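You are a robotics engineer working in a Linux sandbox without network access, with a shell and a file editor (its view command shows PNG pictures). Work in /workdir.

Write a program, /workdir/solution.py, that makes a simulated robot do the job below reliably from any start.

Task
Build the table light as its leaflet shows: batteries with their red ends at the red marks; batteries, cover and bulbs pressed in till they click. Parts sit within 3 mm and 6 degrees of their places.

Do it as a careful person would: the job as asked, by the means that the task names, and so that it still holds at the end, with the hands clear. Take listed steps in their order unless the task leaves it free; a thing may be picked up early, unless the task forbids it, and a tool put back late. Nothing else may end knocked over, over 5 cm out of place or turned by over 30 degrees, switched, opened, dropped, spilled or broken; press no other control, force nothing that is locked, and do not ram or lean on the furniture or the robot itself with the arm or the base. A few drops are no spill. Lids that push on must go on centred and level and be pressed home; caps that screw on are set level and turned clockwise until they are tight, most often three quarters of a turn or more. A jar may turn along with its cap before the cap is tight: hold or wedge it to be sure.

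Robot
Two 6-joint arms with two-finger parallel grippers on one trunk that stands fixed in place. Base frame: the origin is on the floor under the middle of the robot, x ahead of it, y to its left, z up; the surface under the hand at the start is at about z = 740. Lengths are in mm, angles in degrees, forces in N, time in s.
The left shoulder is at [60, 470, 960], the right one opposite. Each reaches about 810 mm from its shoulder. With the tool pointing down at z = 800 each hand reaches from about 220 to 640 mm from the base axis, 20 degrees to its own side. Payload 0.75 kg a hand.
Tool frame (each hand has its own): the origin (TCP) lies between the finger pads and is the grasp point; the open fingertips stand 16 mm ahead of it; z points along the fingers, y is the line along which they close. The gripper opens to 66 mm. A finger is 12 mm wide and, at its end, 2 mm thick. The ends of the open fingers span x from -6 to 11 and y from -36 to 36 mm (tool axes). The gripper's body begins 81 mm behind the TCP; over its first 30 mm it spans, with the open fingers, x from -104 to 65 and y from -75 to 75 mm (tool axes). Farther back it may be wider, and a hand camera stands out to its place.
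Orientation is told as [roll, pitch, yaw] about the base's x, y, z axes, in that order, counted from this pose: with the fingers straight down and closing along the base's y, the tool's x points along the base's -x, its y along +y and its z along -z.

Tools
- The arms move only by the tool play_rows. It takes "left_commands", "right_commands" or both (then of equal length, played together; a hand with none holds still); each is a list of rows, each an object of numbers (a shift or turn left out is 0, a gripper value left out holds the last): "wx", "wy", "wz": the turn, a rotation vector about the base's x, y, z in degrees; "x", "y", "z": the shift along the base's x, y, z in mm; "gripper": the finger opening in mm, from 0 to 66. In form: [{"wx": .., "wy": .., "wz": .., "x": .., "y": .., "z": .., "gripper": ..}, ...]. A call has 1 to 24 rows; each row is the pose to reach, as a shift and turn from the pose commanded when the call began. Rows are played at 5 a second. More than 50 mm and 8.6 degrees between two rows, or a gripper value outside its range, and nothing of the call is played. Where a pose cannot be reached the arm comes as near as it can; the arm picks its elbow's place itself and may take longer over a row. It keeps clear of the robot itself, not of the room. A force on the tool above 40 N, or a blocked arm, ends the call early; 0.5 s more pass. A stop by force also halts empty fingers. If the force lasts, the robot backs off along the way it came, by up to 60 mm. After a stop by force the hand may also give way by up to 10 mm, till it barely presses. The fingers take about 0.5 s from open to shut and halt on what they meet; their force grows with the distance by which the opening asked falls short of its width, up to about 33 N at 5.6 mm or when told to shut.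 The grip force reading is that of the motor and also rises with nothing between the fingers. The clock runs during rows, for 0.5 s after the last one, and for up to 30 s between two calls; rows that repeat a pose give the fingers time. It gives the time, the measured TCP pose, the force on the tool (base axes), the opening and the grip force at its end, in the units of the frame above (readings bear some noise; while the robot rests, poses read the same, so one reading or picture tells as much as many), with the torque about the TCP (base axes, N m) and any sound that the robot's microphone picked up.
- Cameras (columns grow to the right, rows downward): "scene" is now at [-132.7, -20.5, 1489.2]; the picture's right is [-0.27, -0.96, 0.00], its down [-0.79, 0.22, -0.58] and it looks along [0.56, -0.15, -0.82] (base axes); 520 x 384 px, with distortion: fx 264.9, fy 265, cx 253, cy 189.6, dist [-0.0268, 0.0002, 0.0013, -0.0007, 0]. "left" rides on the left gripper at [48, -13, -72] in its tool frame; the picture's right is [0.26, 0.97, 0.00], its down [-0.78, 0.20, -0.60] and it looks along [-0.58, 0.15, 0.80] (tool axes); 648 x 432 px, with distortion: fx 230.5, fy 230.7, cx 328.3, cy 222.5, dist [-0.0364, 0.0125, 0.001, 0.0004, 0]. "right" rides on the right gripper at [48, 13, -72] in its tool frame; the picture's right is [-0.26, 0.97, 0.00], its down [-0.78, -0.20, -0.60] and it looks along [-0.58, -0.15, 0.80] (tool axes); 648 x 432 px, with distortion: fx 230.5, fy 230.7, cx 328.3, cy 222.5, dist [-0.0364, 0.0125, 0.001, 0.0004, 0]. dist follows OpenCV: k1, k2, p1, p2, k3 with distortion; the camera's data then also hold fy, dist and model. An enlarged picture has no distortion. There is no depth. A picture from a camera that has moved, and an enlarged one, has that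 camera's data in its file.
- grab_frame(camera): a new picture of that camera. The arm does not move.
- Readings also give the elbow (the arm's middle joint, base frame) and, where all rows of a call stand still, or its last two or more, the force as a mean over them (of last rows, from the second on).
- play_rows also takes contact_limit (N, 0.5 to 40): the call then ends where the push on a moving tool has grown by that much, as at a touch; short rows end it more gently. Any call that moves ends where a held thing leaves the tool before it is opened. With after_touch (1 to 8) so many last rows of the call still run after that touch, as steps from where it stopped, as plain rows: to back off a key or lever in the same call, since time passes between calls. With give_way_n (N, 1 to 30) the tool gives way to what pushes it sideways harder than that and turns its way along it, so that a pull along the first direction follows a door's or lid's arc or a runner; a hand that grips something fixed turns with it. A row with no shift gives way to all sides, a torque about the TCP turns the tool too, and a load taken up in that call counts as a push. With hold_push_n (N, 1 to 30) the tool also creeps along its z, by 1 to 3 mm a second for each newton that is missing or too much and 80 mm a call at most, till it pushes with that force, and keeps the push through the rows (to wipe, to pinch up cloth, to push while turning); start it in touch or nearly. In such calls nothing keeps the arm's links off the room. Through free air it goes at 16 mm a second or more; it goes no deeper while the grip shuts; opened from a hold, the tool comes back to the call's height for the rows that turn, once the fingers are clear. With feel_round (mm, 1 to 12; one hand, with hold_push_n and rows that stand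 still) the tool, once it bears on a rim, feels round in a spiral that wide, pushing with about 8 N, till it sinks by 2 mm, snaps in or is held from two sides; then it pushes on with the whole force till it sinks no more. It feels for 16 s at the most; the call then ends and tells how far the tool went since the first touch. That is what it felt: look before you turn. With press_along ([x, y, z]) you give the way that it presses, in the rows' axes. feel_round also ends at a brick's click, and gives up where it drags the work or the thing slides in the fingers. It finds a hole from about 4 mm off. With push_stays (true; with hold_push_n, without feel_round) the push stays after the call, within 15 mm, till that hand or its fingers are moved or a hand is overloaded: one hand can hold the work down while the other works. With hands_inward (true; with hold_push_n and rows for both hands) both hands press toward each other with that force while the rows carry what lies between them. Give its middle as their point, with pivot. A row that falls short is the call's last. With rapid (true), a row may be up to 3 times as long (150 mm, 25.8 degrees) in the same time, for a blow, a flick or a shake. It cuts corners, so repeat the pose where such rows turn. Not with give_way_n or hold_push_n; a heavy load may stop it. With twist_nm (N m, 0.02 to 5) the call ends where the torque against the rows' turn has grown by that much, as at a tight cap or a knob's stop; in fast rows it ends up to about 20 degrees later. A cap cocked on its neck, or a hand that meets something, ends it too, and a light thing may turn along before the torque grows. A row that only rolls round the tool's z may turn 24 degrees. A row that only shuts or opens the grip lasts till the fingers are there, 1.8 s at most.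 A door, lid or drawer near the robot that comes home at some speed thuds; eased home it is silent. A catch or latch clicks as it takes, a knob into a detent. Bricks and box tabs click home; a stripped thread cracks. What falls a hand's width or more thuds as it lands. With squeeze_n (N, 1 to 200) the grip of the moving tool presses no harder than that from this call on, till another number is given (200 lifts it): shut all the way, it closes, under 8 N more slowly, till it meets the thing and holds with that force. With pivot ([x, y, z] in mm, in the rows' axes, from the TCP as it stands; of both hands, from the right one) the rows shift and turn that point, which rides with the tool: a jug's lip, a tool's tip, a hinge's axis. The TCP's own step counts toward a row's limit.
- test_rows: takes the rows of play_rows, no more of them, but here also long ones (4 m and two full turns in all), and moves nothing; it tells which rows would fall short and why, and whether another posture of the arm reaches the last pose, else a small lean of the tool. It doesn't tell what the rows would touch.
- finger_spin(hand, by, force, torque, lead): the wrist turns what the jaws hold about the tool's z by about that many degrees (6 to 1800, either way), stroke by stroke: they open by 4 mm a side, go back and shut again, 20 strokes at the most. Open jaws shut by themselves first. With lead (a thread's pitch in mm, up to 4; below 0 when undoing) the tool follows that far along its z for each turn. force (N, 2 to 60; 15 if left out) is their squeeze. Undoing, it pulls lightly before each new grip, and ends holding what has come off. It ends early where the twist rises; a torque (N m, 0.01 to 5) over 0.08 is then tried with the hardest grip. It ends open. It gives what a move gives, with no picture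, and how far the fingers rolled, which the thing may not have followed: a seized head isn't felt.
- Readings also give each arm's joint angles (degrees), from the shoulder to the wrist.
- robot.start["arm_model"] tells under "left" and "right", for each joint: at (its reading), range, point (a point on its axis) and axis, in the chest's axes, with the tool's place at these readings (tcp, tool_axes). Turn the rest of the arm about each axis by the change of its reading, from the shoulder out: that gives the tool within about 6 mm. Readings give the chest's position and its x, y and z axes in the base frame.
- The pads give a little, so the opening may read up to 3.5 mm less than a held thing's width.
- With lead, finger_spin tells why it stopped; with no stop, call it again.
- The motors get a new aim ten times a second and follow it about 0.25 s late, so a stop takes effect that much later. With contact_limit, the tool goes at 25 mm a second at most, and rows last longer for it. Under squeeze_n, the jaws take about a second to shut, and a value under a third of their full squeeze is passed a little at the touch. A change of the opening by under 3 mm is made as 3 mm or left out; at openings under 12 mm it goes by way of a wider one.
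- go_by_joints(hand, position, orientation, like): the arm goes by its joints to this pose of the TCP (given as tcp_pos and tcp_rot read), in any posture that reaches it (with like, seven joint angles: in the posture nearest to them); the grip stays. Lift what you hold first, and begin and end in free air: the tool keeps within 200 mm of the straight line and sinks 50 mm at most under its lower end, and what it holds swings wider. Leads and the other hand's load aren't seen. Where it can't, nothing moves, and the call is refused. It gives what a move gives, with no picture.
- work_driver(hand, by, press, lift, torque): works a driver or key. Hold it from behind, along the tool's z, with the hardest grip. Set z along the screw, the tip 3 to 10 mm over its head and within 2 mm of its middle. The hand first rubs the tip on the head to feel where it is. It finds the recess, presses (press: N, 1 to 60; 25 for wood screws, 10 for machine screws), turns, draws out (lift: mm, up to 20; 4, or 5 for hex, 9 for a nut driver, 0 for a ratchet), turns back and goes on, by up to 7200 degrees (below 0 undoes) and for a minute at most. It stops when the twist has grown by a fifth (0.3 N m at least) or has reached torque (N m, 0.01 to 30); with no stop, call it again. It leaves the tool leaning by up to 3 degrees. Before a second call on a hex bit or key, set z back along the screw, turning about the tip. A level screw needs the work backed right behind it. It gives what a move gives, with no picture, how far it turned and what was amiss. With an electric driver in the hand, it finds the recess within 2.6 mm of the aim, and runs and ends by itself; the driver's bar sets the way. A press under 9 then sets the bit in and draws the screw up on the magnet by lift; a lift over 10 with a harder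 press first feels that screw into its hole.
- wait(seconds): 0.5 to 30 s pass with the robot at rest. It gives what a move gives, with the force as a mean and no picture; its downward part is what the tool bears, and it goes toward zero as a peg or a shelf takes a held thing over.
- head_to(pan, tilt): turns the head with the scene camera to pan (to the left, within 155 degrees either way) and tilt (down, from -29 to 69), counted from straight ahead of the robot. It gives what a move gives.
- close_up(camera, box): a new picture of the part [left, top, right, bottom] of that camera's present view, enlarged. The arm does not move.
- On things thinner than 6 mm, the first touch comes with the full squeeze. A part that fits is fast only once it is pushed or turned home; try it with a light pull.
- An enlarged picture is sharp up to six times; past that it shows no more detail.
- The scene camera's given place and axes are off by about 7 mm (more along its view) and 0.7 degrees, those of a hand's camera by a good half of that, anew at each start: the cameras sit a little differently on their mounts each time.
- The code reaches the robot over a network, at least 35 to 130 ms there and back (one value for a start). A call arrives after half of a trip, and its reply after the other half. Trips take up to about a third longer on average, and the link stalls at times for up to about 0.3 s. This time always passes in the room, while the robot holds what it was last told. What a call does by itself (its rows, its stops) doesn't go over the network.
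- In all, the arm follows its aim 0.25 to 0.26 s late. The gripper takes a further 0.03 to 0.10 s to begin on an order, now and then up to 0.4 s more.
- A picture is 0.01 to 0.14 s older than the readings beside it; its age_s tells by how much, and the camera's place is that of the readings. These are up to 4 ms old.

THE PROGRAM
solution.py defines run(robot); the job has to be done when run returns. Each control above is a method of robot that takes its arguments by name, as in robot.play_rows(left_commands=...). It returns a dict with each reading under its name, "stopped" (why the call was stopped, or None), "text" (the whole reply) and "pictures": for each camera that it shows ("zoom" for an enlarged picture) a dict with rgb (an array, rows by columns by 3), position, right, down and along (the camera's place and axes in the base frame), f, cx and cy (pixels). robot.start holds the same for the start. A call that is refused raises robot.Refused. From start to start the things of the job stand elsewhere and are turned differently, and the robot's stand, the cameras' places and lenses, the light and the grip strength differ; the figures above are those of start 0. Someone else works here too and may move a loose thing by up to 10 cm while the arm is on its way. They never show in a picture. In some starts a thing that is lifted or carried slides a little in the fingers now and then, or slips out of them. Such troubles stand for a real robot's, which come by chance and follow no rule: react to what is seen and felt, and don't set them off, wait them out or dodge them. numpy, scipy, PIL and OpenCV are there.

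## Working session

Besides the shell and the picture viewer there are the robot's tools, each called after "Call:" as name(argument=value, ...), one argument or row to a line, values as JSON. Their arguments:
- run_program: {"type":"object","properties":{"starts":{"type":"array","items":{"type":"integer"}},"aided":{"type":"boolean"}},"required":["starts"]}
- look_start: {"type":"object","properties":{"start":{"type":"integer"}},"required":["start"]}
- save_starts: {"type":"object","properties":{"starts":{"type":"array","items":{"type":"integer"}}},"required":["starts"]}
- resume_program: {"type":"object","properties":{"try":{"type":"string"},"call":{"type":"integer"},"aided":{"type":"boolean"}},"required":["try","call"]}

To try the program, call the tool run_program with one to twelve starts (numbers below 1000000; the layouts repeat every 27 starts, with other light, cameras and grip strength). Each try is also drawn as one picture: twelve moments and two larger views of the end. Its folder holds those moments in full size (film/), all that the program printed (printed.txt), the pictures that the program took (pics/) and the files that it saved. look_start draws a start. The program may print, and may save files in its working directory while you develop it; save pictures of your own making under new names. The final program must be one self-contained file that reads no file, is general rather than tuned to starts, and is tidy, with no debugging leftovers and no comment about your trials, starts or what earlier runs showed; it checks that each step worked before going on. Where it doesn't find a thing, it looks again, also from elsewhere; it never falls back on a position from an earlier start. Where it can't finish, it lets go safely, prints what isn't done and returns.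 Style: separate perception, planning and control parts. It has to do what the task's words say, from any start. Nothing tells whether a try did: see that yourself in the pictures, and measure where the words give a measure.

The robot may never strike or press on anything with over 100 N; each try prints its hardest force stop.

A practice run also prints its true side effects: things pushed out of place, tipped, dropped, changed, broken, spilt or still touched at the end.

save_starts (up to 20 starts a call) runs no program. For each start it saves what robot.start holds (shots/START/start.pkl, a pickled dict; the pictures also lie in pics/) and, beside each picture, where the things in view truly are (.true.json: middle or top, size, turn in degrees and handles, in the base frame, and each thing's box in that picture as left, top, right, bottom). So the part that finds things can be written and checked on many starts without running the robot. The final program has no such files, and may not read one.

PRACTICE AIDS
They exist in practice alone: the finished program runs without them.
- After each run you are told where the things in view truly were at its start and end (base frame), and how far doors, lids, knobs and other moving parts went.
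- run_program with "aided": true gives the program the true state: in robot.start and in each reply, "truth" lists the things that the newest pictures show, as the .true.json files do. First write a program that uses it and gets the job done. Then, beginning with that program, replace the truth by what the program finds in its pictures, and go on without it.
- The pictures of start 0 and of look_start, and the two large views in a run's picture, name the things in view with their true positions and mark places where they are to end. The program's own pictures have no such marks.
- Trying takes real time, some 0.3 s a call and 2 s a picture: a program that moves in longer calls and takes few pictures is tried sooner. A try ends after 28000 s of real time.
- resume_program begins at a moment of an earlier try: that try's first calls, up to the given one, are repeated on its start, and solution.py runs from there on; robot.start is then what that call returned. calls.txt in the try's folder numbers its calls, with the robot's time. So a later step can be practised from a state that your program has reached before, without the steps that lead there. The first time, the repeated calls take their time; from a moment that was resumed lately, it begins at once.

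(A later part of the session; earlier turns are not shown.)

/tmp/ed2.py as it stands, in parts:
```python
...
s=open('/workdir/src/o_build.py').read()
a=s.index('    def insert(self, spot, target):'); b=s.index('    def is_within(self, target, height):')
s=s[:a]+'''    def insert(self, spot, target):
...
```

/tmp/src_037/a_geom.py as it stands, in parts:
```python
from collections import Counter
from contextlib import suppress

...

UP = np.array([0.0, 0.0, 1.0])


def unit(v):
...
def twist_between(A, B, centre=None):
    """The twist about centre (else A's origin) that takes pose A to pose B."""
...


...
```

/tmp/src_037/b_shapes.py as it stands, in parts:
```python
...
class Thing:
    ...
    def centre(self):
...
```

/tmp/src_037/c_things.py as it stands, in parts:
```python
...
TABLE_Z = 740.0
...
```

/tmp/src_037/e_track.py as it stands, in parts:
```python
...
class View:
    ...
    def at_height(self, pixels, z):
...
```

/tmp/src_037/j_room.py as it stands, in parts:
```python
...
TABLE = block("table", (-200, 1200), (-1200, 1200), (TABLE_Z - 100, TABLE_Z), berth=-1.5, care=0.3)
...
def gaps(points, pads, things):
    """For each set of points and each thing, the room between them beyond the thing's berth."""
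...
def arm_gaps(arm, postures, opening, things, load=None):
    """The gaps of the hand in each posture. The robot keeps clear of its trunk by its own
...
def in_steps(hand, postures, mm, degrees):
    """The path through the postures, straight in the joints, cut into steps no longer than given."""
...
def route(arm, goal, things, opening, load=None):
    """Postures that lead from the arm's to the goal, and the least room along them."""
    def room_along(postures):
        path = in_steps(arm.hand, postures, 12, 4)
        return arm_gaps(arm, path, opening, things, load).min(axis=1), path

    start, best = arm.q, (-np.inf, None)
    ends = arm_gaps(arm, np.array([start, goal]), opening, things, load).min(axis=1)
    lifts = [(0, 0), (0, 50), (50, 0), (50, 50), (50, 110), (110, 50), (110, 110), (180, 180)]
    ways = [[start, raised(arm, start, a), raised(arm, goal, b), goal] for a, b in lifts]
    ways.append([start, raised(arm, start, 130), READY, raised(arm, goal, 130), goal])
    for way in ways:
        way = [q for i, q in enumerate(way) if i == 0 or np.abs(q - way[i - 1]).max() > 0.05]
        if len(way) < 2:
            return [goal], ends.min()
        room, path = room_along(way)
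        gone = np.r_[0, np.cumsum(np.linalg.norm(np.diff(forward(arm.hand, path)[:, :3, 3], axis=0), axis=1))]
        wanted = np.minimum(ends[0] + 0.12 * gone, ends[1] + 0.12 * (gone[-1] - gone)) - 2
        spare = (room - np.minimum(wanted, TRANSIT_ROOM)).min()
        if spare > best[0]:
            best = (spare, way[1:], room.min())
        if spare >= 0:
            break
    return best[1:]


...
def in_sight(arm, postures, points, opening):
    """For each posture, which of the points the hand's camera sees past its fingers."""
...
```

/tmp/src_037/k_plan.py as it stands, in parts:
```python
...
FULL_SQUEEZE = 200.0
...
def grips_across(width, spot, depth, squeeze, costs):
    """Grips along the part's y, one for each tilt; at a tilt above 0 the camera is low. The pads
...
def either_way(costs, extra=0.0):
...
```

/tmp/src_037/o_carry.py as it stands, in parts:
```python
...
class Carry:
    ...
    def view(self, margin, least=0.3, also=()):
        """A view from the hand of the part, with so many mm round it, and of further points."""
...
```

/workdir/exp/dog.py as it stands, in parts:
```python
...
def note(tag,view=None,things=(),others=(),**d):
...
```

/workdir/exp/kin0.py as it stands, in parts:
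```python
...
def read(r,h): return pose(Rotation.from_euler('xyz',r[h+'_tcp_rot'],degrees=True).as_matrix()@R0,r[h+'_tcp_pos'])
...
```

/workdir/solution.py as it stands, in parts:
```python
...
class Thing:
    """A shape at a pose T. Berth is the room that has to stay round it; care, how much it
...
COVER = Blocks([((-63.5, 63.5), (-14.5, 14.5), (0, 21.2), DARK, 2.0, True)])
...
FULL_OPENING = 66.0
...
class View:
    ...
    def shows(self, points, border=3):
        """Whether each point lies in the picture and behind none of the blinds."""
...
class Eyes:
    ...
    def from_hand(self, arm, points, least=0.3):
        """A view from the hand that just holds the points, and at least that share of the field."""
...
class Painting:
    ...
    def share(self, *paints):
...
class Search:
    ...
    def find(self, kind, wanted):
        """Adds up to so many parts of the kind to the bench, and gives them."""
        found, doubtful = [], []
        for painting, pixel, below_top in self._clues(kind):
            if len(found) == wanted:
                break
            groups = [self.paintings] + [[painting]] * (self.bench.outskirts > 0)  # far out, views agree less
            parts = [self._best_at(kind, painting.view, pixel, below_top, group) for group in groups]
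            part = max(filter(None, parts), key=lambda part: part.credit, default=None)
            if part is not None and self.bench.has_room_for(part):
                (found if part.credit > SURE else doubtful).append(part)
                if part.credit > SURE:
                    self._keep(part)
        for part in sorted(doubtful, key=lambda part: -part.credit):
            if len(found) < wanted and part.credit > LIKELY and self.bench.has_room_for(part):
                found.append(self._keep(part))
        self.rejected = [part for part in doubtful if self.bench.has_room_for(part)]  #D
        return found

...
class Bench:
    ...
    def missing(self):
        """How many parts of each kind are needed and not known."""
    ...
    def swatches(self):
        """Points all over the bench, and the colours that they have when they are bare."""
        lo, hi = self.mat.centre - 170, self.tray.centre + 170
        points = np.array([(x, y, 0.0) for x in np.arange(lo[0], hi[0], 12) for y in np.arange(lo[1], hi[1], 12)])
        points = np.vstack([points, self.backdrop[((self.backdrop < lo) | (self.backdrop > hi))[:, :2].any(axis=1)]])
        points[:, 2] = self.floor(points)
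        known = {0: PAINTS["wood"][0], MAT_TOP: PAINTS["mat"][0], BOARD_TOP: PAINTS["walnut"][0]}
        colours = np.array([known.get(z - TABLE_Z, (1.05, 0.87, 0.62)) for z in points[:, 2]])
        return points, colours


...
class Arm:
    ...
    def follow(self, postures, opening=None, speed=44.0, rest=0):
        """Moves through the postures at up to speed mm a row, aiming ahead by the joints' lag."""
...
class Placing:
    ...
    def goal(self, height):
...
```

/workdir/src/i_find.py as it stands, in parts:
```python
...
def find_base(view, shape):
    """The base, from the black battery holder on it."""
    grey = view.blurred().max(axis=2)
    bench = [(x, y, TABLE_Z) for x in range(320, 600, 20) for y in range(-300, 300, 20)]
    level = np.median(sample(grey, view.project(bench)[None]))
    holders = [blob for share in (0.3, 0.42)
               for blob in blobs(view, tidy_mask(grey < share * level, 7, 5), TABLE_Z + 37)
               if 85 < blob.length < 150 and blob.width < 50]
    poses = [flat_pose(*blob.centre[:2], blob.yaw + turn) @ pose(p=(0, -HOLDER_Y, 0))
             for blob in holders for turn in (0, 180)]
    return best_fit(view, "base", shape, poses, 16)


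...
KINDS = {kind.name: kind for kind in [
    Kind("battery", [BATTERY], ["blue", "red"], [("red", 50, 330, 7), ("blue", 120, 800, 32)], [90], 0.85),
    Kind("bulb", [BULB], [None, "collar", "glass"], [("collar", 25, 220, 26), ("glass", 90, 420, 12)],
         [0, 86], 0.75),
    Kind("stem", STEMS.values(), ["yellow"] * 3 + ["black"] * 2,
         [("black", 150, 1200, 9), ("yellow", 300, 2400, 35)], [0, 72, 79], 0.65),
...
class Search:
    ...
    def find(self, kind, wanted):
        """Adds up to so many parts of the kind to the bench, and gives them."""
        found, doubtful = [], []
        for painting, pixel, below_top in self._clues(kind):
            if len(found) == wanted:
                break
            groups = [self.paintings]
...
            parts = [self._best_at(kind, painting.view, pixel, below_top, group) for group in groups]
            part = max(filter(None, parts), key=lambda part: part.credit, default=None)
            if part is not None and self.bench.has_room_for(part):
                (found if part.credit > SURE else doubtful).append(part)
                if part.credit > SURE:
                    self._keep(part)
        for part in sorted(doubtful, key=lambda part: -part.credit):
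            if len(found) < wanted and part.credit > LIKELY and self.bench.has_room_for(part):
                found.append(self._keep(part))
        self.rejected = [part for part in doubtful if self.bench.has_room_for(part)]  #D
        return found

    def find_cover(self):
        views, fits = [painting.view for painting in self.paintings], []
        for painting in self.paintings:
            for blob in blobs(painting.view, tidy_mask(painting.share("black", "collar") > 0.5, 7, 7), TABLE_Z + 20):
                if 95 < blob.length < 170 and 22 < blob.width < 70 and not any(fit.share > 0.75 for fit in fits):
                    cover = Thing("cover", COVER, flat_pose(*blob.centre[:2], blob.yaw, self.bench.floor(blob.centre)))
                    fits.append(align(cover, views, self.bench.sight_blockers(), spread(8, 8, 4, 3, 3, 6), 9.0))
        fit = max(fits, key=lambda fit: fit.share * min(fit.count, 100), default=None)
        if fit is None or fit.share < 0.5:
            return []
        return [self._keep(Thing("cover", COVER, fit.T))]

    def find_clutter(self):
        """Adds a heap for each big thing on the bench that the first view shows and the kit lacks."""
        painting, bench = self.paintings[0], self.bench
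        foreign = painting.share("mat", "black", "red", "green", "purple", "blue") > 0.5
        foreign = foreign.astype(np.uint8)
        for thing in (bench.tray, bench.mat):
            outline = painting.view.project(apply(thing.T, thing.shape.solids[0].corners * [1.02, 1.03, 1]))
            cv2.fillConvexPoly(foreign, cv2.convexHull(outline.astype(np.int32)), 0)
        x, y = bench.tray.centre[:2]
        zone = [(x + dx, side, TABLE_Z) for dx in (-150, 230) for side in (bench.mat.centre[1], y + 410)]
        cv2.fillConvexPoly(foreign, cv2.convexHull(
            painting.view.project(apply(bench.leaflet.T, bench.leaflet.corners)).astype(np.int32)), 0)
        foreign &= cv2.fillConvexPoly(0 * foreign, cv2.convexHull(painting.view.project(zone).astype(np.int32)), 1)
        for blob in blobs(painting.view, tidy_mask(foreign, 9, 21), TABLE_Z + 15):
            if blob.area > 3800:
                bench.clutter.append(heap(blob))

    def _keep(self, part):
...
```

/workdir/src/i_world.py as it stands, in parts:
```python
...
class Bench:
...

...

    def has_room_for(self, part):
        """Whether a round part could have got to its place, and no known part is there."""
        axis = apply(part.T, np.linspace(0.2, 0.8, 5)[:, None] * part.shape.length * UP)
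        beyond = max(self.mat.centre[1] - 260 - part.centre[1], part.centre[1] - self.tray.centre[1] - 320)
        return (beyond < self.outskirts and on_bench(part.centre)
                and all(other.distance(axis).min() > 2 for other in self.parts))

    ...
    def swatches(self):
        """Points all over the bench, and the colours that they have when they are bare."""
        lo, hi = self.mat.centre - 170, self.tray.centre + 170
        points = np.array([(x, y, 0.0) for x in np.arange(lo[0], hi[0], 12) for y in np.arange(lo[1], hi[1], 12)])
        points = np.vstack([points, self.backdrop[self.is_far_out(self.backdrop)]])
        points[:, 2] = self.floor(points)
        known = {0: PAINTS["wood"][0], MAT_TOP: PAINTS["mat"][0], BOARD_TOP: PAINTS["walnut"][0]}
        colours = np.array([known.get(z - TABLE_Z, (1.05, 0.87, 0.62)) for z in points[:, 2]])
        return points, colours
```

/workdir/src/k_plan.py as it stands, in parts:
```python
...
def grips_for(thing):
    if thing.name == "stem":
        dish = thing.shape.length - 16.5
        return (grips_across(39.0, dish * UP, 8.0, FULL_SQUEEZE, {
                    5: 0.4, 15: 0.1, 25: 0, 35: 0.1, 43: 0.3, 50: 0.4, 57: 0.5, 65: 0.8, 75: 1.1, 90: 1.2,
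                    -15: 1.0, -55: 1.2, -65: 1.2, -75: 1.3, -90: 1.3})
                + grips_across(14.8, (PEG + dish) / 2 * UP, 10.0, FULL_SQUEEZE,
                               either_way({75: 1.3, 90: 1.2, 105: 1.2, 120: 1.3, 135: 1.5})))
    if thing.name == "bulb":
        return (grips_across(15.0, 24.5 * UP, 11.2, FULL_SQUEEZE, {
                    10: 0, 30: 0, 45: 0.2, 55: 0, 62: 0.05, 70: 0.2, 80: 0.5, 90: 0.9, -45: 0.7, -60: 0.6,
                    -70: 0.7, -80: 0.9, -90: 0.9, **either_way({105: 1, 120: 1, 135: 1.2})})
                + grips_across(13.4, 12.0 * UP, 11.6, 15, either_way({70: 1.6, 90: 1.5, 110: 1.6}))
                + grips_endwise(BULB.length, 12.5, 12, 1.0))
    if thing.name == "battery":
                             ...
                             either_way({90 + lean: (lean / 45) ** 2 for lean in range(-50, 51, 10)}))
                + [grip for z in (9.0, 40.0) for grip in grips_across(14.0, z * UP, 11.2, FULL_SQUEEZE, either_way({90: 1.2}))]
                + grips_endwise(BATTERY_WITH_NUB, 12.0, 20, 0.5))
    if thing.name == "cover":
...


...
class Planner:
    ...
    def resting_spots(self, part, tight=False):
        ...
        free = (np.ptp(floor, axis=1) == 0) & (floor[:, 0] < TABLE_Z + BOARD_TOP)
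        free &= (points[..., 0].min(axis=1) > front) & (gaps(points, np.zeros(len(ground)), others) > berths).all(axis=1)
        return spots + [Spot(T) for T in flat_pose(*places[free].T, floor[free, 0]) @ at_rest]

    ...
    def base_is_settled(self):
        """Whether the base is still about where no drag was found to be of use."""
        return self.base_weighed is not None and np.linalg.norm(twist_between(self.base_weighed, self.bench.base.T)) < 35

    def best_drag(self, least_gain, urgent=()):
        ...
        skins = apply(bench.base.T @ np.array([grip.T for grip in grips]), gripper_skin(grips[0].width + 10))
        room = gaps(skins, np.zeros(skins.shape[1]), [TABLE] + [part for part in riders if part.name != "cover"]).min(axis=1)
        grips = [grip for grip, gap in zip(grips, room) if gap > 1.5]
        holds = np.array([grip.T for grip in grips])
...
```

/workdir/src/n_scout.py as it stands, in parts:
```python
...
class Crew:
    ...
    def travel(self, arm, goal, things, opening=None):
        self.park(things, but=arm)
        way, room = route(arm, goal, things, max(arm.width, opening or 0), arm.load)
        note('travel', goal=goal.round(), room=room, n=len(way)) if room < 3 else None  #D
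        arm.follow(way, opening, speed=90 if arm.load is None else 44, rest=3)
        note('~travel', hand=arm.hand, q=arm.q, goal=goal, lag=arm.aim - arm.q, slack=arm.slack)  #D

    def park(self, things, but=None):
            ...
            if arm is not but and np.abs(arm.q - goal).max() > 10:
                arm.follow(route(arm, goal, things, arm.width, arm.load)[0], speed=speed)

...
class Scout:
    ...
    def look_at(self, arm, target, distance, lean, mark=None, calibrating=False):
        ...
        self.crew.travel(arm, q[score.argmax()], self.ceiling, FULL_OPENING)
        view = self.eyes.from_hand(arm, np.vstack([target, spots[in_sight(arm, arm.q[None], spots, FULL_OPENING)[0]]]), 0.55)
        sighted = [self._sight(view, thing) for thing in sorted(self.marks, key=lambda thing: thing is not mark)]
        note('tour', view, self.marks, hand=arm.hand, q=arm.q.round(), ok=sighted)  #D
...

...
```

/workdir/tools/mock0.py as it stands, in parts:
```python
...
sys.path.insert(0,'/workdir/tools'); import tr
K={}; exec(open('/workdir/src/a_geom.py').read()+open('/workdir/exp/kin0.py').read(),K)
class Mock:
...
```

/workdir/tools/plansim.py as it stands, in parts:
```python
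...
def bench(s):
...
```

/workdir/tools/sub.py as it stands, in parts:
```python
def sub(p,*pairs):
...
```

```bash
cd /workdir; cat > /tmp/e.py <<'E'
exec(open('/workdir/tools/sub.py').read())
sub('src/i_find.py',
("""            groups = [self.paintings] + [[painting]] * (self.bench.outskirts > 0)  # far out, views agree less
""","""            groups = [self.paintings]
            if self.bench.outskirts and self.bench.is_far_out(painting.view.at_height(pixel, TABLE_Z)):
                groups.append([painting])  # the views agree less out there
"""))
sub('src/i_world.py',
("np.vstack([points, self.backdrop[((self.backdrop < lo) | (self.backdrop > hi))[:, :2].any(axis=1)]])","np.vstack([points, self.backdrop[self.is_far_out(self.backdrop)]])"),
("""    def has_room_for(self, part):""",'''    def is_far_out(self, points):
        """Whether points lie well to the side of both mats."""
        return (points[..., 1] < self.mat.centre[1] - 170) | (points[..., 1] > self.tray.centre[1] + 170)

    def has_room_for(self, part):'''))
E
python3 /tmp/e.py; cat src/e_track.py src/f_calib.py
```

```text
# ======================================================================================
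# Perception, part 1: matching the edges of known shapes to pictures
# ======================================================================================

BLACK_LEVEL = 14.0


class View:
    """An undistorted picture, the pose T of its camera, and what is known to block its sight.
    Source tells which camera took it, how its arm stood, and where it was said to be."""

    def __init__(self, rgb, f, centre, T, blinds=(), source=None):
        self.rgb, self.f, self.centre, self.T = rgb, f, np.array(centre, float), T
        self.size = np.array(rgb.shape[1::-1])
        self.blinds, self.source = list(blinds), source
        self._blurred = {}

    def blurred(self, stride=1):
        if stride not in self._blurred:
            self._blurred[stride] = cv2.GaussianBlur(self.rgb.astype(np.float32), (0, 0), 0.7 * stride)
        return self._blurred[stride]

    @property
    def eye(self):
        return self.T[:3, 3]

    def project(self, points):
        local = (np.asarray(points, float) - self.eye) @ self.T[:3, :3]
        return self.f * local[..., :2] / np.maximum(local[..., 2:], 1.0) + self.centre

    def depth(self, points):
        return (np.asarray(points, float) - self.eye) @ self.T[:3, 2]

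    def scale(self, point):
        """Pixels to a mm at that point."""
        return self.f / np.maximum(self.depth(point), 15.0)

    def ray(self, pixels):
        xy = (np.asarray(pixels, float) - self.centre) / self.f
        return np.concatenate([xy, np.ones_like(xy[..., :1])], axis=-1) @ self.T[:3, :3].T

    def at_height(self, pixels, z):
        ray = self.ray(pixels)
        return self.eye + ray * (z - self.eye[2]) / np.minimum(ray[..., 2:], -1e-3)

    def shows(self, points, border=3):
        """Whether each point lies in the picture and behind none of the blinds."""
        points = np.atleast_2d(points)
        pixels = self.project(points)
        seen = np.all((pixels > border) & (pixels < self.size - 1 - border), axis=1)
        seen &= self.depth(points) > 15
        local = (points - self.eye) @ self.T[:3, :3]
        for solid in self.blinds:
            seen &= ~solid.hides(local, np.zeros(3), 0.0)
        return seen


def hidden(points, eye, things, swell=0.4):
    """Whether any of the things stands between each point and the eye."""
    out = np.zeros(len(points), bool)
    if len(points):
        way = unit(points - eye)
        for thing in things:
            back = inv(thing.T)
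            to_it = thing.centre - eye
            near = np.linalg.norm(np.cross(way, to_it), axis=1) < thing.reach + 1
            if near.any():
                local, local_eye = apply(back, points[near]), apply(back, eye)
                for solid in thing.shape.solids:
                    out[near] |= solid.hides(local, local_eye, swell)
    return out


def edges_from(eye, shape, T, others):
    """The edge samples of a shape at pose T that the others do not hide from the eye."""
    rows = shape.edges(apply(inv(T), eye))
    rows[:, :9] = (rows[:, :9].reshape(-1, 3) @ T[:3, :3].T).reshape(-1, 9)
    rows[:, :3] += T[:3, 3]
    return rows[~hidden(rows[:, :3], eye, others, -0.2)]


def visible_edges(view, shape, T, others=()):
    rows = edges_from(view.eye, shape, T, others)
    return rows[view.shows(rows[:, :3])] if len(rows) else rows


class Joined:
    """The shape of things that move as one, in the frame of the first."""

    def __init__(self, things):
        self.things = [Thing(thing.name, thing.shape, inv(things[0].T) @ thing.T) for thing in things]
        self.solids = things[0].shape.solids

    def edges(self, eye):
        return np.vstack([edges_from(eye, thing.shape, thing.T, [other for other in self.things if other is not thing])
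                          [::1 if thing is self.things[0] else 3] for thing in self.things])


def edge_pixels(view, rows):
    """Each sample's pixel, and its normal in the picture, pointing into the thing."""
    pixels = view.project(rows[:, :3])
    along = unit(view.project(rows[:, :3] + 0.1 * rows[:, 3:6]) - pixels)
    normal = np.c_[-along[:, 1], along[:, 0]]
    out = view.project(rows[:, :3] + 0.1 * rows[:, 6:9]) - pixels
    return pixels, normal * np.where((normal * out).sum(axis=1, keepdims=True) > 0, -1, 1)


def edge_strength(change, tints):
    """How well changes of log colour (samples x places x 3) agree with the samples' tints."""
    grey = change.mean(axis=-1, keepdims=True)
    size = np.sqrt(0.5 * grey[..., 0] ** 2 + 2.0 * ((change - grey) ** 2).sum(axis=-1))
    signed = np.einsum("nkc,nc->nk", change, tints.astype(np.float32))
    return np.where(tints.any(axis=1)[:, None], signed, size)


def sample(image, pixels):
    pixels = pixels.astype(np.float32)
    return cv2.remap(image, pixels[..., 0], pixels[..., 1], cv2.INTER_LINEAR,
                     borderMode=cv2.BORDER_REPLICATE)


def find_edges(view, rows, span):
    """Seeks each sample's edge within span pixels along its normal.
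    Gives the pixels, the normals, the offsets found and their weights (0 for none)."""
    stride = 1 if span <= 7 else 2 if span <= 16 else 4
    span /= stride
    pixels, normal = edge_pixels(view, rows)
    steps = np.arange(-int(span) - 3, int(span) + 4, dtype=np.float32)
    line = pixels[:, None] + stride * steps[None, :, None] * normal[:, None]
    aside = 1.2 * stride * np.c_[-normal[:, 1], normal[:, 0]][:, None]
    colour = sum(sample(view.blurred(stride), line + k * aside) for k in (-1, 0, 1)) / 3
    change = colour[:, 2:] - colour[:, :-2]
    level = cv2.blur(colour, (5, 1), borderType=cv2.BORDER_REPLICATE)[:, 1:-1] + BLACK_LEVEL
    strength = np.maximum(edge_strength(change / level, rows[:, 9:]), 0.0)
    here = strength[:, 2:-2]
    peak = (here >= strength[:, 1:-3]) & (here > strength[:, 3:-1]) & (here > 0.04)
    merit = peak * here / (here + 0.15)
    best = (merit * np.exp(-0.5 * (steps[3:-3] / (0.9 * span)) ** 2)).argmax(axis=1)
    each, around = np.arange(len(rows)), np.arange(-2, 3)
    near = change[each[:, None], best[:, None] + 2 + around]
    mass = np.maximum(np.einsum("nkc,nc->nk", near, near[:, 2]), 0.0) ** 3 + 1e-6
    offset = steps[3:-3][best] + mass @ around / mass.sum(axis=1)
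    return pixels, normal, stride * offset, merit[each, best]


def edge_terms(view, rows, span, centre):
    """How each sample's offset depends on a twist about centre, the offsets, and their weights.
    The edges are sought within span mm, and offsets are told as shares of that."""
    span = max(2.0, span * view.scale(centre))
    pixels, normal, offset, merit = find_edges(view, rows, span)
    slope = np.c_[normal, -((pixels - view.centre) * normal).sum(axis=1) / view.f]
    slope = slope @ view.T[:3, :3].T * view.scale(rows[:, :3])[:, None] / span
    return np.c_[slope, np.radians(np.cross(rows[:, :3] - centre, slope))], offset / span, merit


class Fit:
    """The outcome of an alignment: the pose T, the information on its twist about centre,
    and what share of how many edge samples were found where they belong."""

    def __init__(self, T, centre, info, share, count):
        self.T, self.centre, self.info, self.share, self.count = T, centre, info, share, count


def align(thing, views, others, doubt, reach, start=None):
    """Moves a thing's edges onto those in the views, from up to reach mm away.
    Doubt is the covariance of its twist about its centre; start is a better first guess."""
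    centre, prior = thing.centre, np.linalg.inv(doubt)
    twist = np.zeros(6) if start is None else twist_between(thing.T, start, centre)
    finest = max(0.6, 2.0 / max(view.scale(centre) for view in views))
    rounds = 1 + int(np.ceil(np.log(max(reach / finest, 1.0)) / 0.5))
    info, share, count = np.zeros((6, 6)), 0.0, 0
    for span in [*np.geomspace(max(reach, finest), finest, rounds), finest]:
        T = twist_pose(twist, centre) @ thing.T
        seen = [(view, visible_edges(view, thing.shape, T, others)) for view in views]
        terms = [edge_terms(view, rows, span, centre + twist[:3]) for view, rows in seen if len(rows)]
        if not terms:
            return Fit(thing.T, centre, np.zeros((6, 6)), 0.0, 0)
        J, offset, merit = (np.concatenate(part) for part in zip(*terms))
        step = np.zeros(6)
        for width in (1.0, 0.6, 0.4, 0.35):
            weight = 2.5 * merit / (1 + ((offset - J @ step) / width) ** 2) ** 2
            info = J.T @ (weight[:, None] * J)
            step = np.linalg.solve(info + prior, J.T @ (weight * offset) - prior @ twist)
        twist = np.r_[twist[:3] + step[:3], rotvec(rot(step[3:]) @ rot(twist[3:]))]
        count = len(offset)
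        share = float(np.mean((merit > 0) & (np.abs(offset - J @ step) < 0.65)))
    return Fit(twist_pose(twist, centre) @ thing.T, centre + twist[:3], info, share, count)


def spread(*sizes):
    """The covariance that goes with these standard deviations."""
    return np.diag(np.array(sizes, float) ** 2)


def slide(view, rows, radius, blur, most=150):
    """Tries the edge samples at all shifts within radius pixels, on the picture blurred by so
    many pixels. Gives the best score (about 0 to 1) and its shift."""
    if len(rows) < 12:
        return 0.0, np.zeros(2)
    rows = rows[::1 + len(rows) // most]
    pixels, normal = edge_pixels(view, rows)
    lo = np.clip(pixels.min(axis=0) - radius - 4 * blur, 0, view.size - 8).astype(int)
    hi = np.clip(pixels.max(axis=0) + radius + 4 * blur, lo + 8, view.size).astype(int)
    shrink = max(1, int(blur / 1.5))
    part = cv2.resize(view.blurred()[lo[1]:hi[1], lo[0]:hi[0]], None, fx=1 / shrink, fy=1 / shrink,
                      interpolation=cv2.INTER_AREA)
    part = cv2.GaussianBlur(np.log(part + BLACK_LEVEL), (0, 0), 0.85 * blur / shrink)
    k = int(np.ceil(radius / blur))
    shifts = np.mgrid[-k:k + 1, -k:k + 1].reshape(2, -1).T * blur
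    shifts = shifts[np.linalg.norm(shifts, axis=1) <= radius + 0.5 * blur]
    places = (pixels[:, None] + shifts - lo + 0.5) / shrink - 0.5
    dx, dy = (sample(cv2.Sobel(part, cv2.CV_32F, *order, scale=0.375 * blur / shrink), places)
              for order in ((1, 0), (0, 1)))
    nx, ny = normal.astype(np.float32).T[:, :, None, None]
    across = edge_strength(dx * nx + dy * ny, rows[:, 9:])
    along = np.abs(edge_strength(dy * nx - dx * ny, rows[:, 9:]))
    strength = np.maximum(across - along, 0.0)
    score = (strength / (strength + 0.12)).mean(axis=0)
    return float(score.max()), shifts[score.argmax()]


def slide_pose(view, thing, T, others, radius, blur):
    """The score and the pose of a thing that is slid across the line of sight by up to radius mm."""
    centre = apply(T, thing.middle)
    scale = view.scale(centre)
    rows = visible_edges(view, thing.shape, T, others)
    score, shift = slide(view, rows, radius * scale, max(1.0, blur * scale))
    swing = np.cross(unit(centre - view.eye), unit(view.ray(view.project(centre) + shift)))
    return score, twist_pose(np.r_[0, 0, 0, np.degrees(swing)], view.eye) @ T


def track(thing, views, others, doubt):
    """Finds a thing near where it is believed to be; the first view gives the rough place."""
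    sight = unit(thing.centre - views[0].eye)
    across = np.eye(3) - np.outer(sight, sight)
    radius = 2.5 * np.sqrt(np.linalg.eigvalsh(across @ doubt[:3, :3] @ across)[-1])
    swing = np.radians(2 * np.sqrt(np.linalg.eigvalsh(doubt[3:, 3:])[-1])) * thing.reach
    blur = max(radius / 12, 0.8)
    start = slide_pose(views[0], thing, thing.T, others, radius, blur)[1] if radius > 3 else None
    return align(thing, views, others, doubt, max(3.0, 2 * blur, min(swing / 2, 9.0)), start)


# ======================================================================================
# Perception, part 2: where the arms and cameras truly are
# ======================================================================================

CAMERA_NOISE = {"scene": spread(0.3, 0.3, 0.3, 0.02, 0.02, 0.02),
                "left": spread(0.7, 0.7, 0.7, 0.2, 0.2, 0.2),
                "right": spread(0.7, 0.7, 0.7, 0.2, 0.2, 0.2)}
SHAPE_NOISE = spread(0.2, 0.2, 0.3, 0.1, 0.1, 0.1)


def lever(frm, to):
    """Turns a twist about one point into the same twist about another."""
    M = np.eye(6)
    M[:3, 3:] = np.radians(np.cross(np.eye(3), to - frm)).T
    return M


def flat_pose(x, y, yaw, z=TABLE_Z):
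    return pose(about(2, yaw), np.stack(np.broadcast_arrays(x, y, z), axis=-1))


def flat_place(T):
    return np.array([T[0, 3], T[1, 3], np.degrees(np.arctan2(T[1, 0], T[0, 0]))])


class Calibration:
    """Least squares over sightings of the big flat things. The unknowns are each arm's joint
    offsets and camera mount, the scene camera's pose, and x, y and yaw of each of those things."""

    def __init__(self):
        self.slot, self.value, self.prior, self.sizes = {}, np.zeros(0), np.zeros(0), np.zeros(0)
        self.cov, self.sightings, self.mounts = np.zeros((0, 0)), [], {}
        for hand in SIDE:
            self._add(hand, np.zeros(12), [2.2] * 6 + [2.5, 2.5, 5.5] + [0.3] * 3)
        self._add("scene", np.zeros(6), [6, 6, 12, 0.7, 0.7, 0.7])

    def _add(self, name, value, sizes):
        self.slot[name] = slice(len(self.value), len(self.value) + len(value))
        self.value, self.prior = np.r_[self.value, value], np.r_[self.prior, value]
        self.sizes = np.r_[self.sizes, sizes]
        self.cov = block_diag(self.cov, spread(*sizes))

    def add_landmark(self, name, T):
        self._add(name, flat_place(T), [20, 20, 4])

    def landmark(self, name):
        return flat_pose(*self.value[self.slot[name]])

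    def offsets(self, hand):
        return self.value[self.slot[hand]][:6]

    def mount_error(self, hand):
        error = self.value[self.slot[hand]][6:]
        return pose(rot(error[3:]), error[:3])

    def camera(self, source):
        """The true pose of the camera that took a picture."""
        name, q, said = source
        if name == "scene":
            return twist_pose(self.value[self.slot[name]], said[:3, 3]) @ said
        return (forward(name, q + self.offsets(name)) @ inv(forward(name, q)) @ said
                @ self.mount_error(name))

    def _slope(self, source, centre, landmark=None):
        """How the unknowns move a thing as that camera would place it, less its own motion;
        and the covariance of what they leave unexplained."""
        name, q, _ = source
        T, J = self.camera(source), np.zeros((6, len(self.value)))
        from_eye = lever(T[:3, 3], centre)
        if name == "scene":
            J[:, self.slot[name]] = from_eye
        else:
            J[:, self.slot[name]] = np.c_[jacobian(name, q + self.offsets(name), centre),
                                          from_eye @ block_diag(T[:3, :3], T[:3, :3])]
        if landmark:
            J[:, self.slot[landmark]] = -lever(self.landmark(landmark)[:3, 3], centre)[:, [0, 1, 5]]
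        return J, from_eye @ CAMERA_NOISE[name] @ from_eye.T + SHAPE_NOISE

    def doubt(self, source, centre, landmark=None):
        """The covariance of the twist by which a thing at centre may seem displaced."""
        J, noise = self._slope(source, centre, landmark)
        return J @ self.cov @ J.T + noise

    def gain(self, source, centre, landmark):
        """How much a sighting of the landmark from there would tell."""
        J, noise = self._slope(source, centre, landmark)
        return np.linalg.slogdet(np.eye(6) + np.linalg.solve(2 * noise, J @ self.cov @ J.T))[1]

    def sight(self, view, landmark, fit):
        back = inv(view.T)
        self.sightings.append((view.source, landmark, back @ fit.T, apply(back, fit.centre), fit.info))

    def sight_fingers(self, hand, said_mount, fit):
        """Takes in where a hand's own fingers show, with its camera at said_mount."""
        seen = inv(said_mount) @ inv(fit.T) @ said_mount
        back = block_diag(said_mount[:3, :3], said_mount[:3, :3])
        J = lever(said_mount[:3, 3], fit.centre) @ back
        info = np.linalg.solve(np.eye(6) + fit.info @ SHAPE_NOISE, fit.info)
        self.mounts[hand] = (np.r_[seen[:3, 3], rotvec(seen[:3, :3])], J.T @ info @ J)

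    def solve(self, rounds=4):
        for _ in range(rounds):
            info = np.diag(self.sizes ** -2.0)
            pull = info @ (self.prior - self.value)
            for hand, (error, weight) in self.mounts.items():
                own = slice(self.slot[hand].start + 6, self.slot[hand].stop)
                info[own, own] += weight
                pull[own] += weight @ (error - self.value[own])
            for sighting in self.sightings:
                J, weight, miss = self._term(*sighting)
                info += J.T @ weight @ J
                pull -= J.T @ weight @ miss
            self.cov = np.linalg.inv(info)
            self.value = self.value + self.cov @ pull

    def _term(self, source, landmark, seen, centre, info):
        T = self.camera(source)
        centre = apply(T, centre)
        J, noise = self._slope(source, centre, landmark)
        miss = twist_between(self.landmark(landmark), T @ seen, centre)
        weight = np.linalg.solve(np.eye(6) + info @ noise, info)
        surprise = miss @ np.linalg.solve(np.eye(6) + weight @ J @ self.cov @ J.T, weight) @ miss
        return J, weight / (1 + surprise / 25), miss
```

```bash
cd /workdir; cat > tools/final.sh <<'E'
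#!/bin/sh
# final.sh [out]: sources without practice lines -> solution.py
cd /workdir; cat src/*.py | grep -v '#D$' > ${1:-solution.py}; python3 -m py_compile ${1:-solution.py}
E
chmod +x tools/final.sh; tools/final.sh /tmp/final.py; wc /tmp/final.py
cat > tools/lint.py <<'E'
import ast,re,sys,collections,builtins
fn=sys.argv[1]; s=open(fn).read(); t=ast.parse(s)
for i,l in enumerate(s.split('\n'),1):
    if len(l)>120: print('LONG',i,len(l),l.strip()[:110])
    if re.search(r'\bnote\(|checkpoint|\.dbg|traceback|#D',l): print('DEBUG',i,l)
words=collections.Counter(re.findall(r'[A-Za-z_]\w*',s))
loads=collections.Counter([n.id for n in ast.walk(t) if isinstance(n,ast.Name) and isinstance(n.ctx,ast.Load)]+[n.attr for n in ast.walk(t) if isinstance(n,ast.Attribute) and isinstance(n.ctx,ast.Load)])
for n in ast.walk(t):
    if isinstance(n,(ast.FunctionDef,ast.ClassDef)) and not loads[n.name] and not n.name.startswith('__'): print('UNUSED def',n.name,n.lineno)
    if isinstance(n,ast.Attribute) and isinstance(n.ctx,ast.Store) and not loads[n.attr]: print('UNUSED attr',n.attr,n.lineno)
    if isinstance(n,ast.alias) and not loads[(n.asname or n.name)]: print('UNUSED import',n.name)
glob=set(dir(builtins))
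for n in t.body:
    if isinstance(n,(ast.FunctionDef,ast.ClassDef)): 
        if n.name in glob: print('DUP',n.name)
        glob.add(n.name)
    elif isinstance(n,(ast.Import,ast.ImportFrom)): glob|={a.asname or a.name for a in n.names}
    else:
        for m in ast.walk(n):
            if isinstance(m,ast.Name) and isinstance(m.ctx,ast.Store):
                glob.add(m.id)
                if not loads[m.id]: print('UNUSED const',m.id,m.lineno)
def funcs(b):
    for n in b:
        if isinstance(n,ast.FunctionDef): yield n
        elif isinstance(n,ast.ClassDef): yield from funcs(n.body)
for f in funcs(t.body):
    st={m.id for m in ast.walk(f) if isinstance(m,ast.Name) and isinstance(m.ctx,ast.Store)}|{a.arg for m in ast.walk(f) if isinstance(m,ast.arguments) for a in m.args+m.kwonlyargs+[x for x in (m.vararg,m.kwarg) if x]}|{m.name for m in ast.walk(f) if isinstance(m,(ast.FunctionDef,ast.ExceptHandler)) and m is not f and m.name}
    ld={m.id for m in ast.walk(f) if isinstance(m,ast.Name) and isinstance(m.ctx,ast.Load)}
    for x in st-ld-{'_','self','cls'}: print('UNUSED local',f.name,x,f.lineno)
    for x in ld-st-glob: print('UNDEFINED',f.name,x,f.lineno)
E
python3 tools/lint.py /tmp/final.py; grep -n -A1 "^# ====" /tmp/final.py | grep -v "====\|^--\|-$" | grep "#"; grep -c "" /tmp/final.py; grep -n "  # " /tmp/final.py | cut -c1-190
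```

```text
  3475  21376 175650 /tmp/final.py
LONG 1916 127 + [grip for z in (9.0, 40.0) for grip in grips_across(14.0, z * UP, 11.2, FULL_SQUEEZE, either_way({90: 1.2}))
LONG 2238 121 free &= (points[..., 0].min(axis=1) > front) & (gaps(points, np.zeros(len(ground)), others) > berths).all(axis
LONG 2317 121 return self.base_weighed is not None and np.linalg.norm(twist_between(self.base_weighed, self.bench.base.T)) <
LONG 2336 125 room = gaps(skins, np.zeros(skins.shape[1]), [TABLE] + [part for part in riders if part.name != "cover"]).min(
LONG 2754 125 view = self.eyes.from_hand(arm, np.vstack([target, spots[in_sight(arm, arm.q[None], spots, FULL_OPENING)[0]]])
LONG 2788 122 for name in sorted(set(bench.missing()) & set(KINDS), key=lambda name: -KINDS[name].stencils[0].shape.radius):
UNUSED def run 3468
UNUSED local travel room 2597
74-# Shapes: what the things look like (edges to match) and what room they take (solids)
300-# The kit, as measured on the things themselves (mm, each in its own frame)
384-# The arms and grippers: geometry (six joint angles q, in degrees)
527-# Perception, part 1: matching the edges of known shapes to pictures
769-# Perception, part 2: where the arms and cameras truly are
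894-# Perception, part 3: taking pictures
992-# Perception, part 4: telling things by their colours
1138-# Perception, part 5: finding the things
1466-# Perception, part 6: measuring a known thing from close by
1566-# The bench as it is known
1722-# Planning, part 1: the room, and ways through it
1859-# Planning, part 2: how to hold a part, and with which arm to move it
2362-# Control, part 1: moving a soft arm
2579-# Control, part 2: looking round the bench
2900-# Control, part 3: picking parts up
3022-# Control, part 4: putting parts in place
3301-# Control, part 5: the job
3475
1141:ROW_SLOPE = 0.2  # how the row of lights sinks toward the right in the leaflet's drawing
1142:FOUND_AGAIN, SURE, TRUSTED, LIKELY = 2.0, 0.65, 0.47, 0.28  # grades of a part's credit
1144:RANGE_ERRORS = (0.0, -0.02, 0.02)  # shares by which a thing may look farther from the scene camera than it is
1352:                groups.append([painting])  # the views agree less out there
1469:GRIP_PLAY = spread(2.5, 0.5, 2.5, 3, 9, 2)  # how a part may sit between the pads, in the tool's axes
1569:MOST_REFUSALS = 2  # after so many, a part is left in a seat though it does not click
1580:        self.part, self.mute = None, False  # what is in it, and whether that failed to click
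1604:        self.outskirts = 0  # how much farther out than usual parts are sought, on either side
1605:        self.backdrop = np.zeros((0, 3))  # bare points of the table that reach that far out
1727:SKIN_PADS = np.r_[np.zeros(2 * len(FINGER_SKIN)), np.full(len(HAND_SKIN), 6.0)]  # the hand's body is known less well
1863:PADS = np.array([PAD_X, 0.0, 10.0])  # where the pads meet a part, in the tool frame
1864:PICK_GAPS = {6.0: 0.0, 3.0: 0.6, 1.5: 2.2}  # room beside each pad, and what it costs
1961:    cost += 2.5 * np.exp(-np.maximum(q[..., 2] - JOINT_LOW[2], 0) / 7)  # a stretched arm has no reach to spare
1986:            if share == 0.1:  # off the ground, what room there is lies beside the fingers
2081:        if spot.guide and part.name == "bulb":  # fingers on its collar would keep the pin from going in
2368:STIFFNESS = np.array([3.5, 3.8, 4.5, 1.0, 2.2, 0.5])  # N m for a degree
2370:AIM_JITTER = 0.3  # mm by which the motors' aim is off anew with each shift
2418:        self.misses, self.astray = [], False  # tool poses at which work failed; whether the aim is in doubt
2927:    slack = 3.5 + min(repeats, 2)  # what holds the fingers up time and again is likely to be the ground
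2944:        self.hold, self.origin = None, None  # the part's pose in the tool frame; the spot it was taken from
2945:        self.aimed = move.tool  # the tool's last goal
3025:HOME = 2.1  # how far over its place a part may be seen when it is down
3026:BOTTOM = 1.0  # a part that gets lower than this over its place has sunk past its click
3027:ENTERING_PUSHES = ((3.0, 0.0), (7.0, 0.0), (5.0, 3.0))  # newtons, and mm of stirring
3029:CLICK_PUSHES = (0.2, 0.45, 0.66)  # as shares of the fingers' squeeze: beyond that a part slides
3045:        self.target = None  # the spot's pose as the hand's camera shows it
3046:        self.sag = None  # the joints' sag before the part touches anything
3047:        self.inside = spot.entry - 3  # the height over the target below which the part is in its guide
3048:        self.silences = 0  # how often a press on the part's top has brought no click
3228:            if self.part.name == "bulb" and self.off[2] < spot.entry + 4.5:  # the rim is felt higher than it is seen
3304:MOST_FUTILE_MOVES = 14  # in a row, without one more seat filled
```

```bash
cd /workdir; cp -r src /tmp/src_pre_tidy; cat > /tmp/e.py <<'E'
exec(open('/workdir/tools/sub.py').read())
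sub('src/a_geom.py',
("from collections import Counter\n",'''"""Builds the table light as its leaflet shows.

Perception matches models of the kit to the cameras' pictures, calibrates the arms and cameras on
the mats and the base, and reads the order of stems and shades off the leaflet. Planning chooses
the arm, the grip and the way for each part. Control sets the parts under the hand's camera,
presses them home till they click, and checks each step before the next.

Lengths are in mm, angles in degrees, forces in N. A pose is a 4 x 4 matrix; a twist is a shift
followed by a rotation vector.
"""

from collections import Counter
'''),
("""
UP = np.array([0.0, 0.0, 1.0])
""","""
# ======================================================================================
# Geometry
# ======================================================================================

UP = np.array([0.0, 0.0, 1.0])
"""))
sub('src/k_plan.py',
("""                + [grip for z in (9.0, 40.0) for grip in grips_across(14.0, z * UP, 11.2, FULL_SQUEEZE, either_way({90: 1.2}))]
""","""                + grips_across(14.0, 9.0 * UP, 11.2, FULL_SQUEEZE, either_way({90: 1.2}))
                + grips_across(14.0, 40.0 * UP, 11.2, FULL_SQUEEZE, either_way({90: 1.2}))
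"""),
("""        free &= (points[..., 0].min(axis=1) > front) & (gaps(points, np.zeros(len(ground)), others) > berths).all(axis=1)
""","""        free &= points[..., 0].min(axis=1) > front
        free &= (gaps(points, np.zeros(len(ground)), others) > berths).all(axis=1)
"""),
("""        return self.base_weighed is not None and np.linalg.norm(twist_between(self.base_weighed, self.bench.base.T)) < 35
""","""        weighed = self.base_weighed
        return weighed is not None and np.linalg.norm(twist_between(weighed, self.bench.base.T)) < 35
"""),
("""        room = gaps(skins, np.zeros(skins.shape[1]), [TABLE] + [part for part in riders if part.name != "cover"]).min(axis=1)
""","""        beside = [TABLE] + [part for part in riders if part.name != "cover"]
        room = gaps(skins, np.zeros(skins.shape[1]), beside).min(axis=1)
"""))
sub('src/n_scout.py',
("""        view = self.eyes.from_hand(arm, np.vstack([target, spots[in_sight(arm, arm.q[None], spots, FULL_OPENING)[0]]]), 0.55)
""","""        shown = spots[in_sight(arm, arm.q[None], spots, FULL_OPENING)[0]]
        view = self.eyes.from_hand(arm, np.vstack([target, shown]), 0.55)
"""),
("""            for name in sorted(set(bench.missing()) & set(KINDS), key=lambda name: -KINDS[name].stencils[0].shape.radius):
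                search.find(KINDS[name], bench.missing()[name])
""","""            for kind in sorted(KINDS.values(), key=lambda kind: -kind.stencils[0].shape.radius):
                if kind.name in bench.missing():
                    search.find(kind, bench.missing()[kind.name])
"""),
("""        way, room = route(arm, goal, things, max(arm.width, opening or 0), arm.load)
        note('travel', goal=goal.round(), room=room, n=len(way)) if room < 3 else None  #D
""","""        way = route(arm, goal, things, max(arm.width, opening or 0), arm.load)
"""),
("arm.follow(route(arm, goal, things, arm.width, arm.load)[0], speed=speed)","arm.follow(route(arm, goal, things, arm.width, arm.load), speed=speed)"))
sub('src/j_room.py',
('''"""Postures that lead from the arm's to the goal, and the least room along them."""
    def room_along(postures):
        path = in_steps(arm.hand, postures, 12, 4)
        return arm_gaps(arm, path, opening, things, load).min(axis=1), path

    start, best = arm.q, (-np.inf, None)
''','''"""Postures that lead from the arm's to the goal with room enough, or else with the most room."""
    start, best, most = arm.q, None, -np.inf
'''),
("""            return [goal], ends.min()
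        room, path = room_along(way)
""","""            return [goal]
        path = in_steps(arm.hand, way, 12, 4)
        room = arm_gaps(arm, path, opening, things, load).min(axis=1)
"""),
("""        if spare > best[0]:
            best = (spare, way[1:], room.min())
""","""        if spare > most:
            best, most = way[1:], spare
"""),
("    return best[1:]\n","    return best\n"))
sub('src/i_find.py',
("Adds up to so many parts of the kind to the bench, and gives them.","Adds up to so many parts of the kind to the bench."),
("""        self.rejected = [part for part in doubtful if self.bench.has_room_for(part)]  #D
        return found
""",""),
("""        if fit is None or fit.share < 0.5:
            return []
        return [self._keep(Thing("cover", COVER, fit.T))]
""","""        if fit and fit.share >= 0.5:
            self._keep(Thing("cover", COVER, fit.T))
"""),
("""    def find_cover(self):
""",'''    def find_cover(self):
        """Adds the cover to the bench, if it shows."""
'''),
("""        foreign = painting.share("mat", "black", "red", "green", "purple", "blue") > 0.5
        foreign = foreign.astype(np.uint8)
""","""        foreign = (painting.share("mat", "black", "red", "green", "purple", "blue") > 0.5).astype(np.uint8)
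"""))
E
python3 /tmp/e.py; grep -n "route(" src/*.py exp/dog.py; tools/final.sh && python3 tools/lint.py solution.py; head -30 solution.py; grep -n "Exception\|print(" solution.py
```

```text
src/j_room.py:94:def route(arm, goal, things, opening, load=None):
src/n_scout.py:24:        way = route(arm, goal, things, max(arm.width, opening or 0), arm.load)
src/n_scout.py:32:                arm.follow(route(arm, goal, things, arm.width, arm.load), speed=speed)
UNUSED def run 3484
"""Builds the table light as its leaflet shows.

Perception matches models of the kit to the cameras' pictures, calibrates the arms and cameras on
the mats and the base, and reads the order of stems and shades off the leaflet. Planning chooses
the arm, the grip and the way for each part. Control sets the parts under the hand's camera,
presses them home till they click, and checks each step before the next.

Lengths are in mm, angles in degrees, forces in N. A pose is a 4 x 4 matrix; a twist is a shift
followed by a rotation vector.
"""

from collections import Counter
from contextlib import suppress

import cv2
import numpy as np
from scipy.linalg import block_diag
from scipy.optimize import linear_sum_assignment
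from scipy.spatial import ConvexHull, cKDTree
from scipy.spatial.transform import Rotation

# ======================================================================================
# Geometry
# ======================================================================================

UP = np.array([0.0, 0.0, 1.0])


def unit(v):
    v = np.asarray(v, float)
2388:class Trouble(Exception):
2910:                    print(f"A {seat.name} has left its place.")
3351:                print(trouble)
3404:                print(trouble)
3418:        print(trouble)
3446:            print(trouble)
3475:                    print(f"The {arm.hand} hand could not be parked: {trouble}")
3479:            print("Not done:", ", ".join(open_seats) or "the whole light")
3481:            print("The light is built.")
3489:    except Exception as fault:
3490:        print("Stopped:", fault)
```

```bash
cd /workdir; cp -r src /tmp/src_042; ls runs/037_start116; tail -5 runs/037_start116/calls.txt | cut -c1-250; grep -c snap runs/037_start116/calls.txt; cat runs/037_start116/printed.txt | head; du -sh runs/037_start116/*; cat tools/sum.py
```

```text
calls.txt
dbg
film
film.png
log.txt
pics
printed.txt
solution.py
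942 1356.4 s close_up
943 1356.5 s close_up
944 1356.6 s close_up
945 1356.7 s close_up
946 1356.7 s close_up
0
the left arm stopped: stopped in row 7 (left hand): the held thing left the tool; the commanded pose is now the measured one
stem: not found where it was
the left arm stopped: stopped in row 5 (left hand): the held thing left the tool; the commanded pose is now the measured one
bulb: no click here, so it is tried elsewhere
bulb: no click here, so it is tried elsewhere
bulb: no click here, so it is tried elsewhere
bulb: no click here, so it is tried elsewhere
The light is built.
24K	runs/037_start116/calls.txt
501M	runs/037_start116/dbg
2.6M	runs/037_start116/film
1.3M	runs/037_start116/film.png
48K	runs/037_start116/log.txt
82M	runs/037_start116/pics
4.0K	runs/037_start116/printed.txt
180K	runs/037_start116/solution.py
import glob,re,sys,collections
for f in sorted(sum((glob.glob(f'/workdir/runs/{b}_start*/log.txt') for b in sys.argv[1:]),[])):
    T=open(f).read(); L=T.strip().split('\n')
    tr=collections.Counter(re.sub(r'stopped in row.*?\): ','',m)[:48] for m in re.findall(r'TROUBLE why=(.*)',T) if 'bulb: no click' not in m)
    print(f.split('/')[-2].replace('_start','_'),L[-1].split()[2],'snap',T.count('snap'),'pop',T.count('what=pop'),'thud',T.count('thud'),'moves',T.count(' MOVE '),'drags',T.count('dragged'),'noclick',T.count('bulb: no click'),dict(tr))
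```

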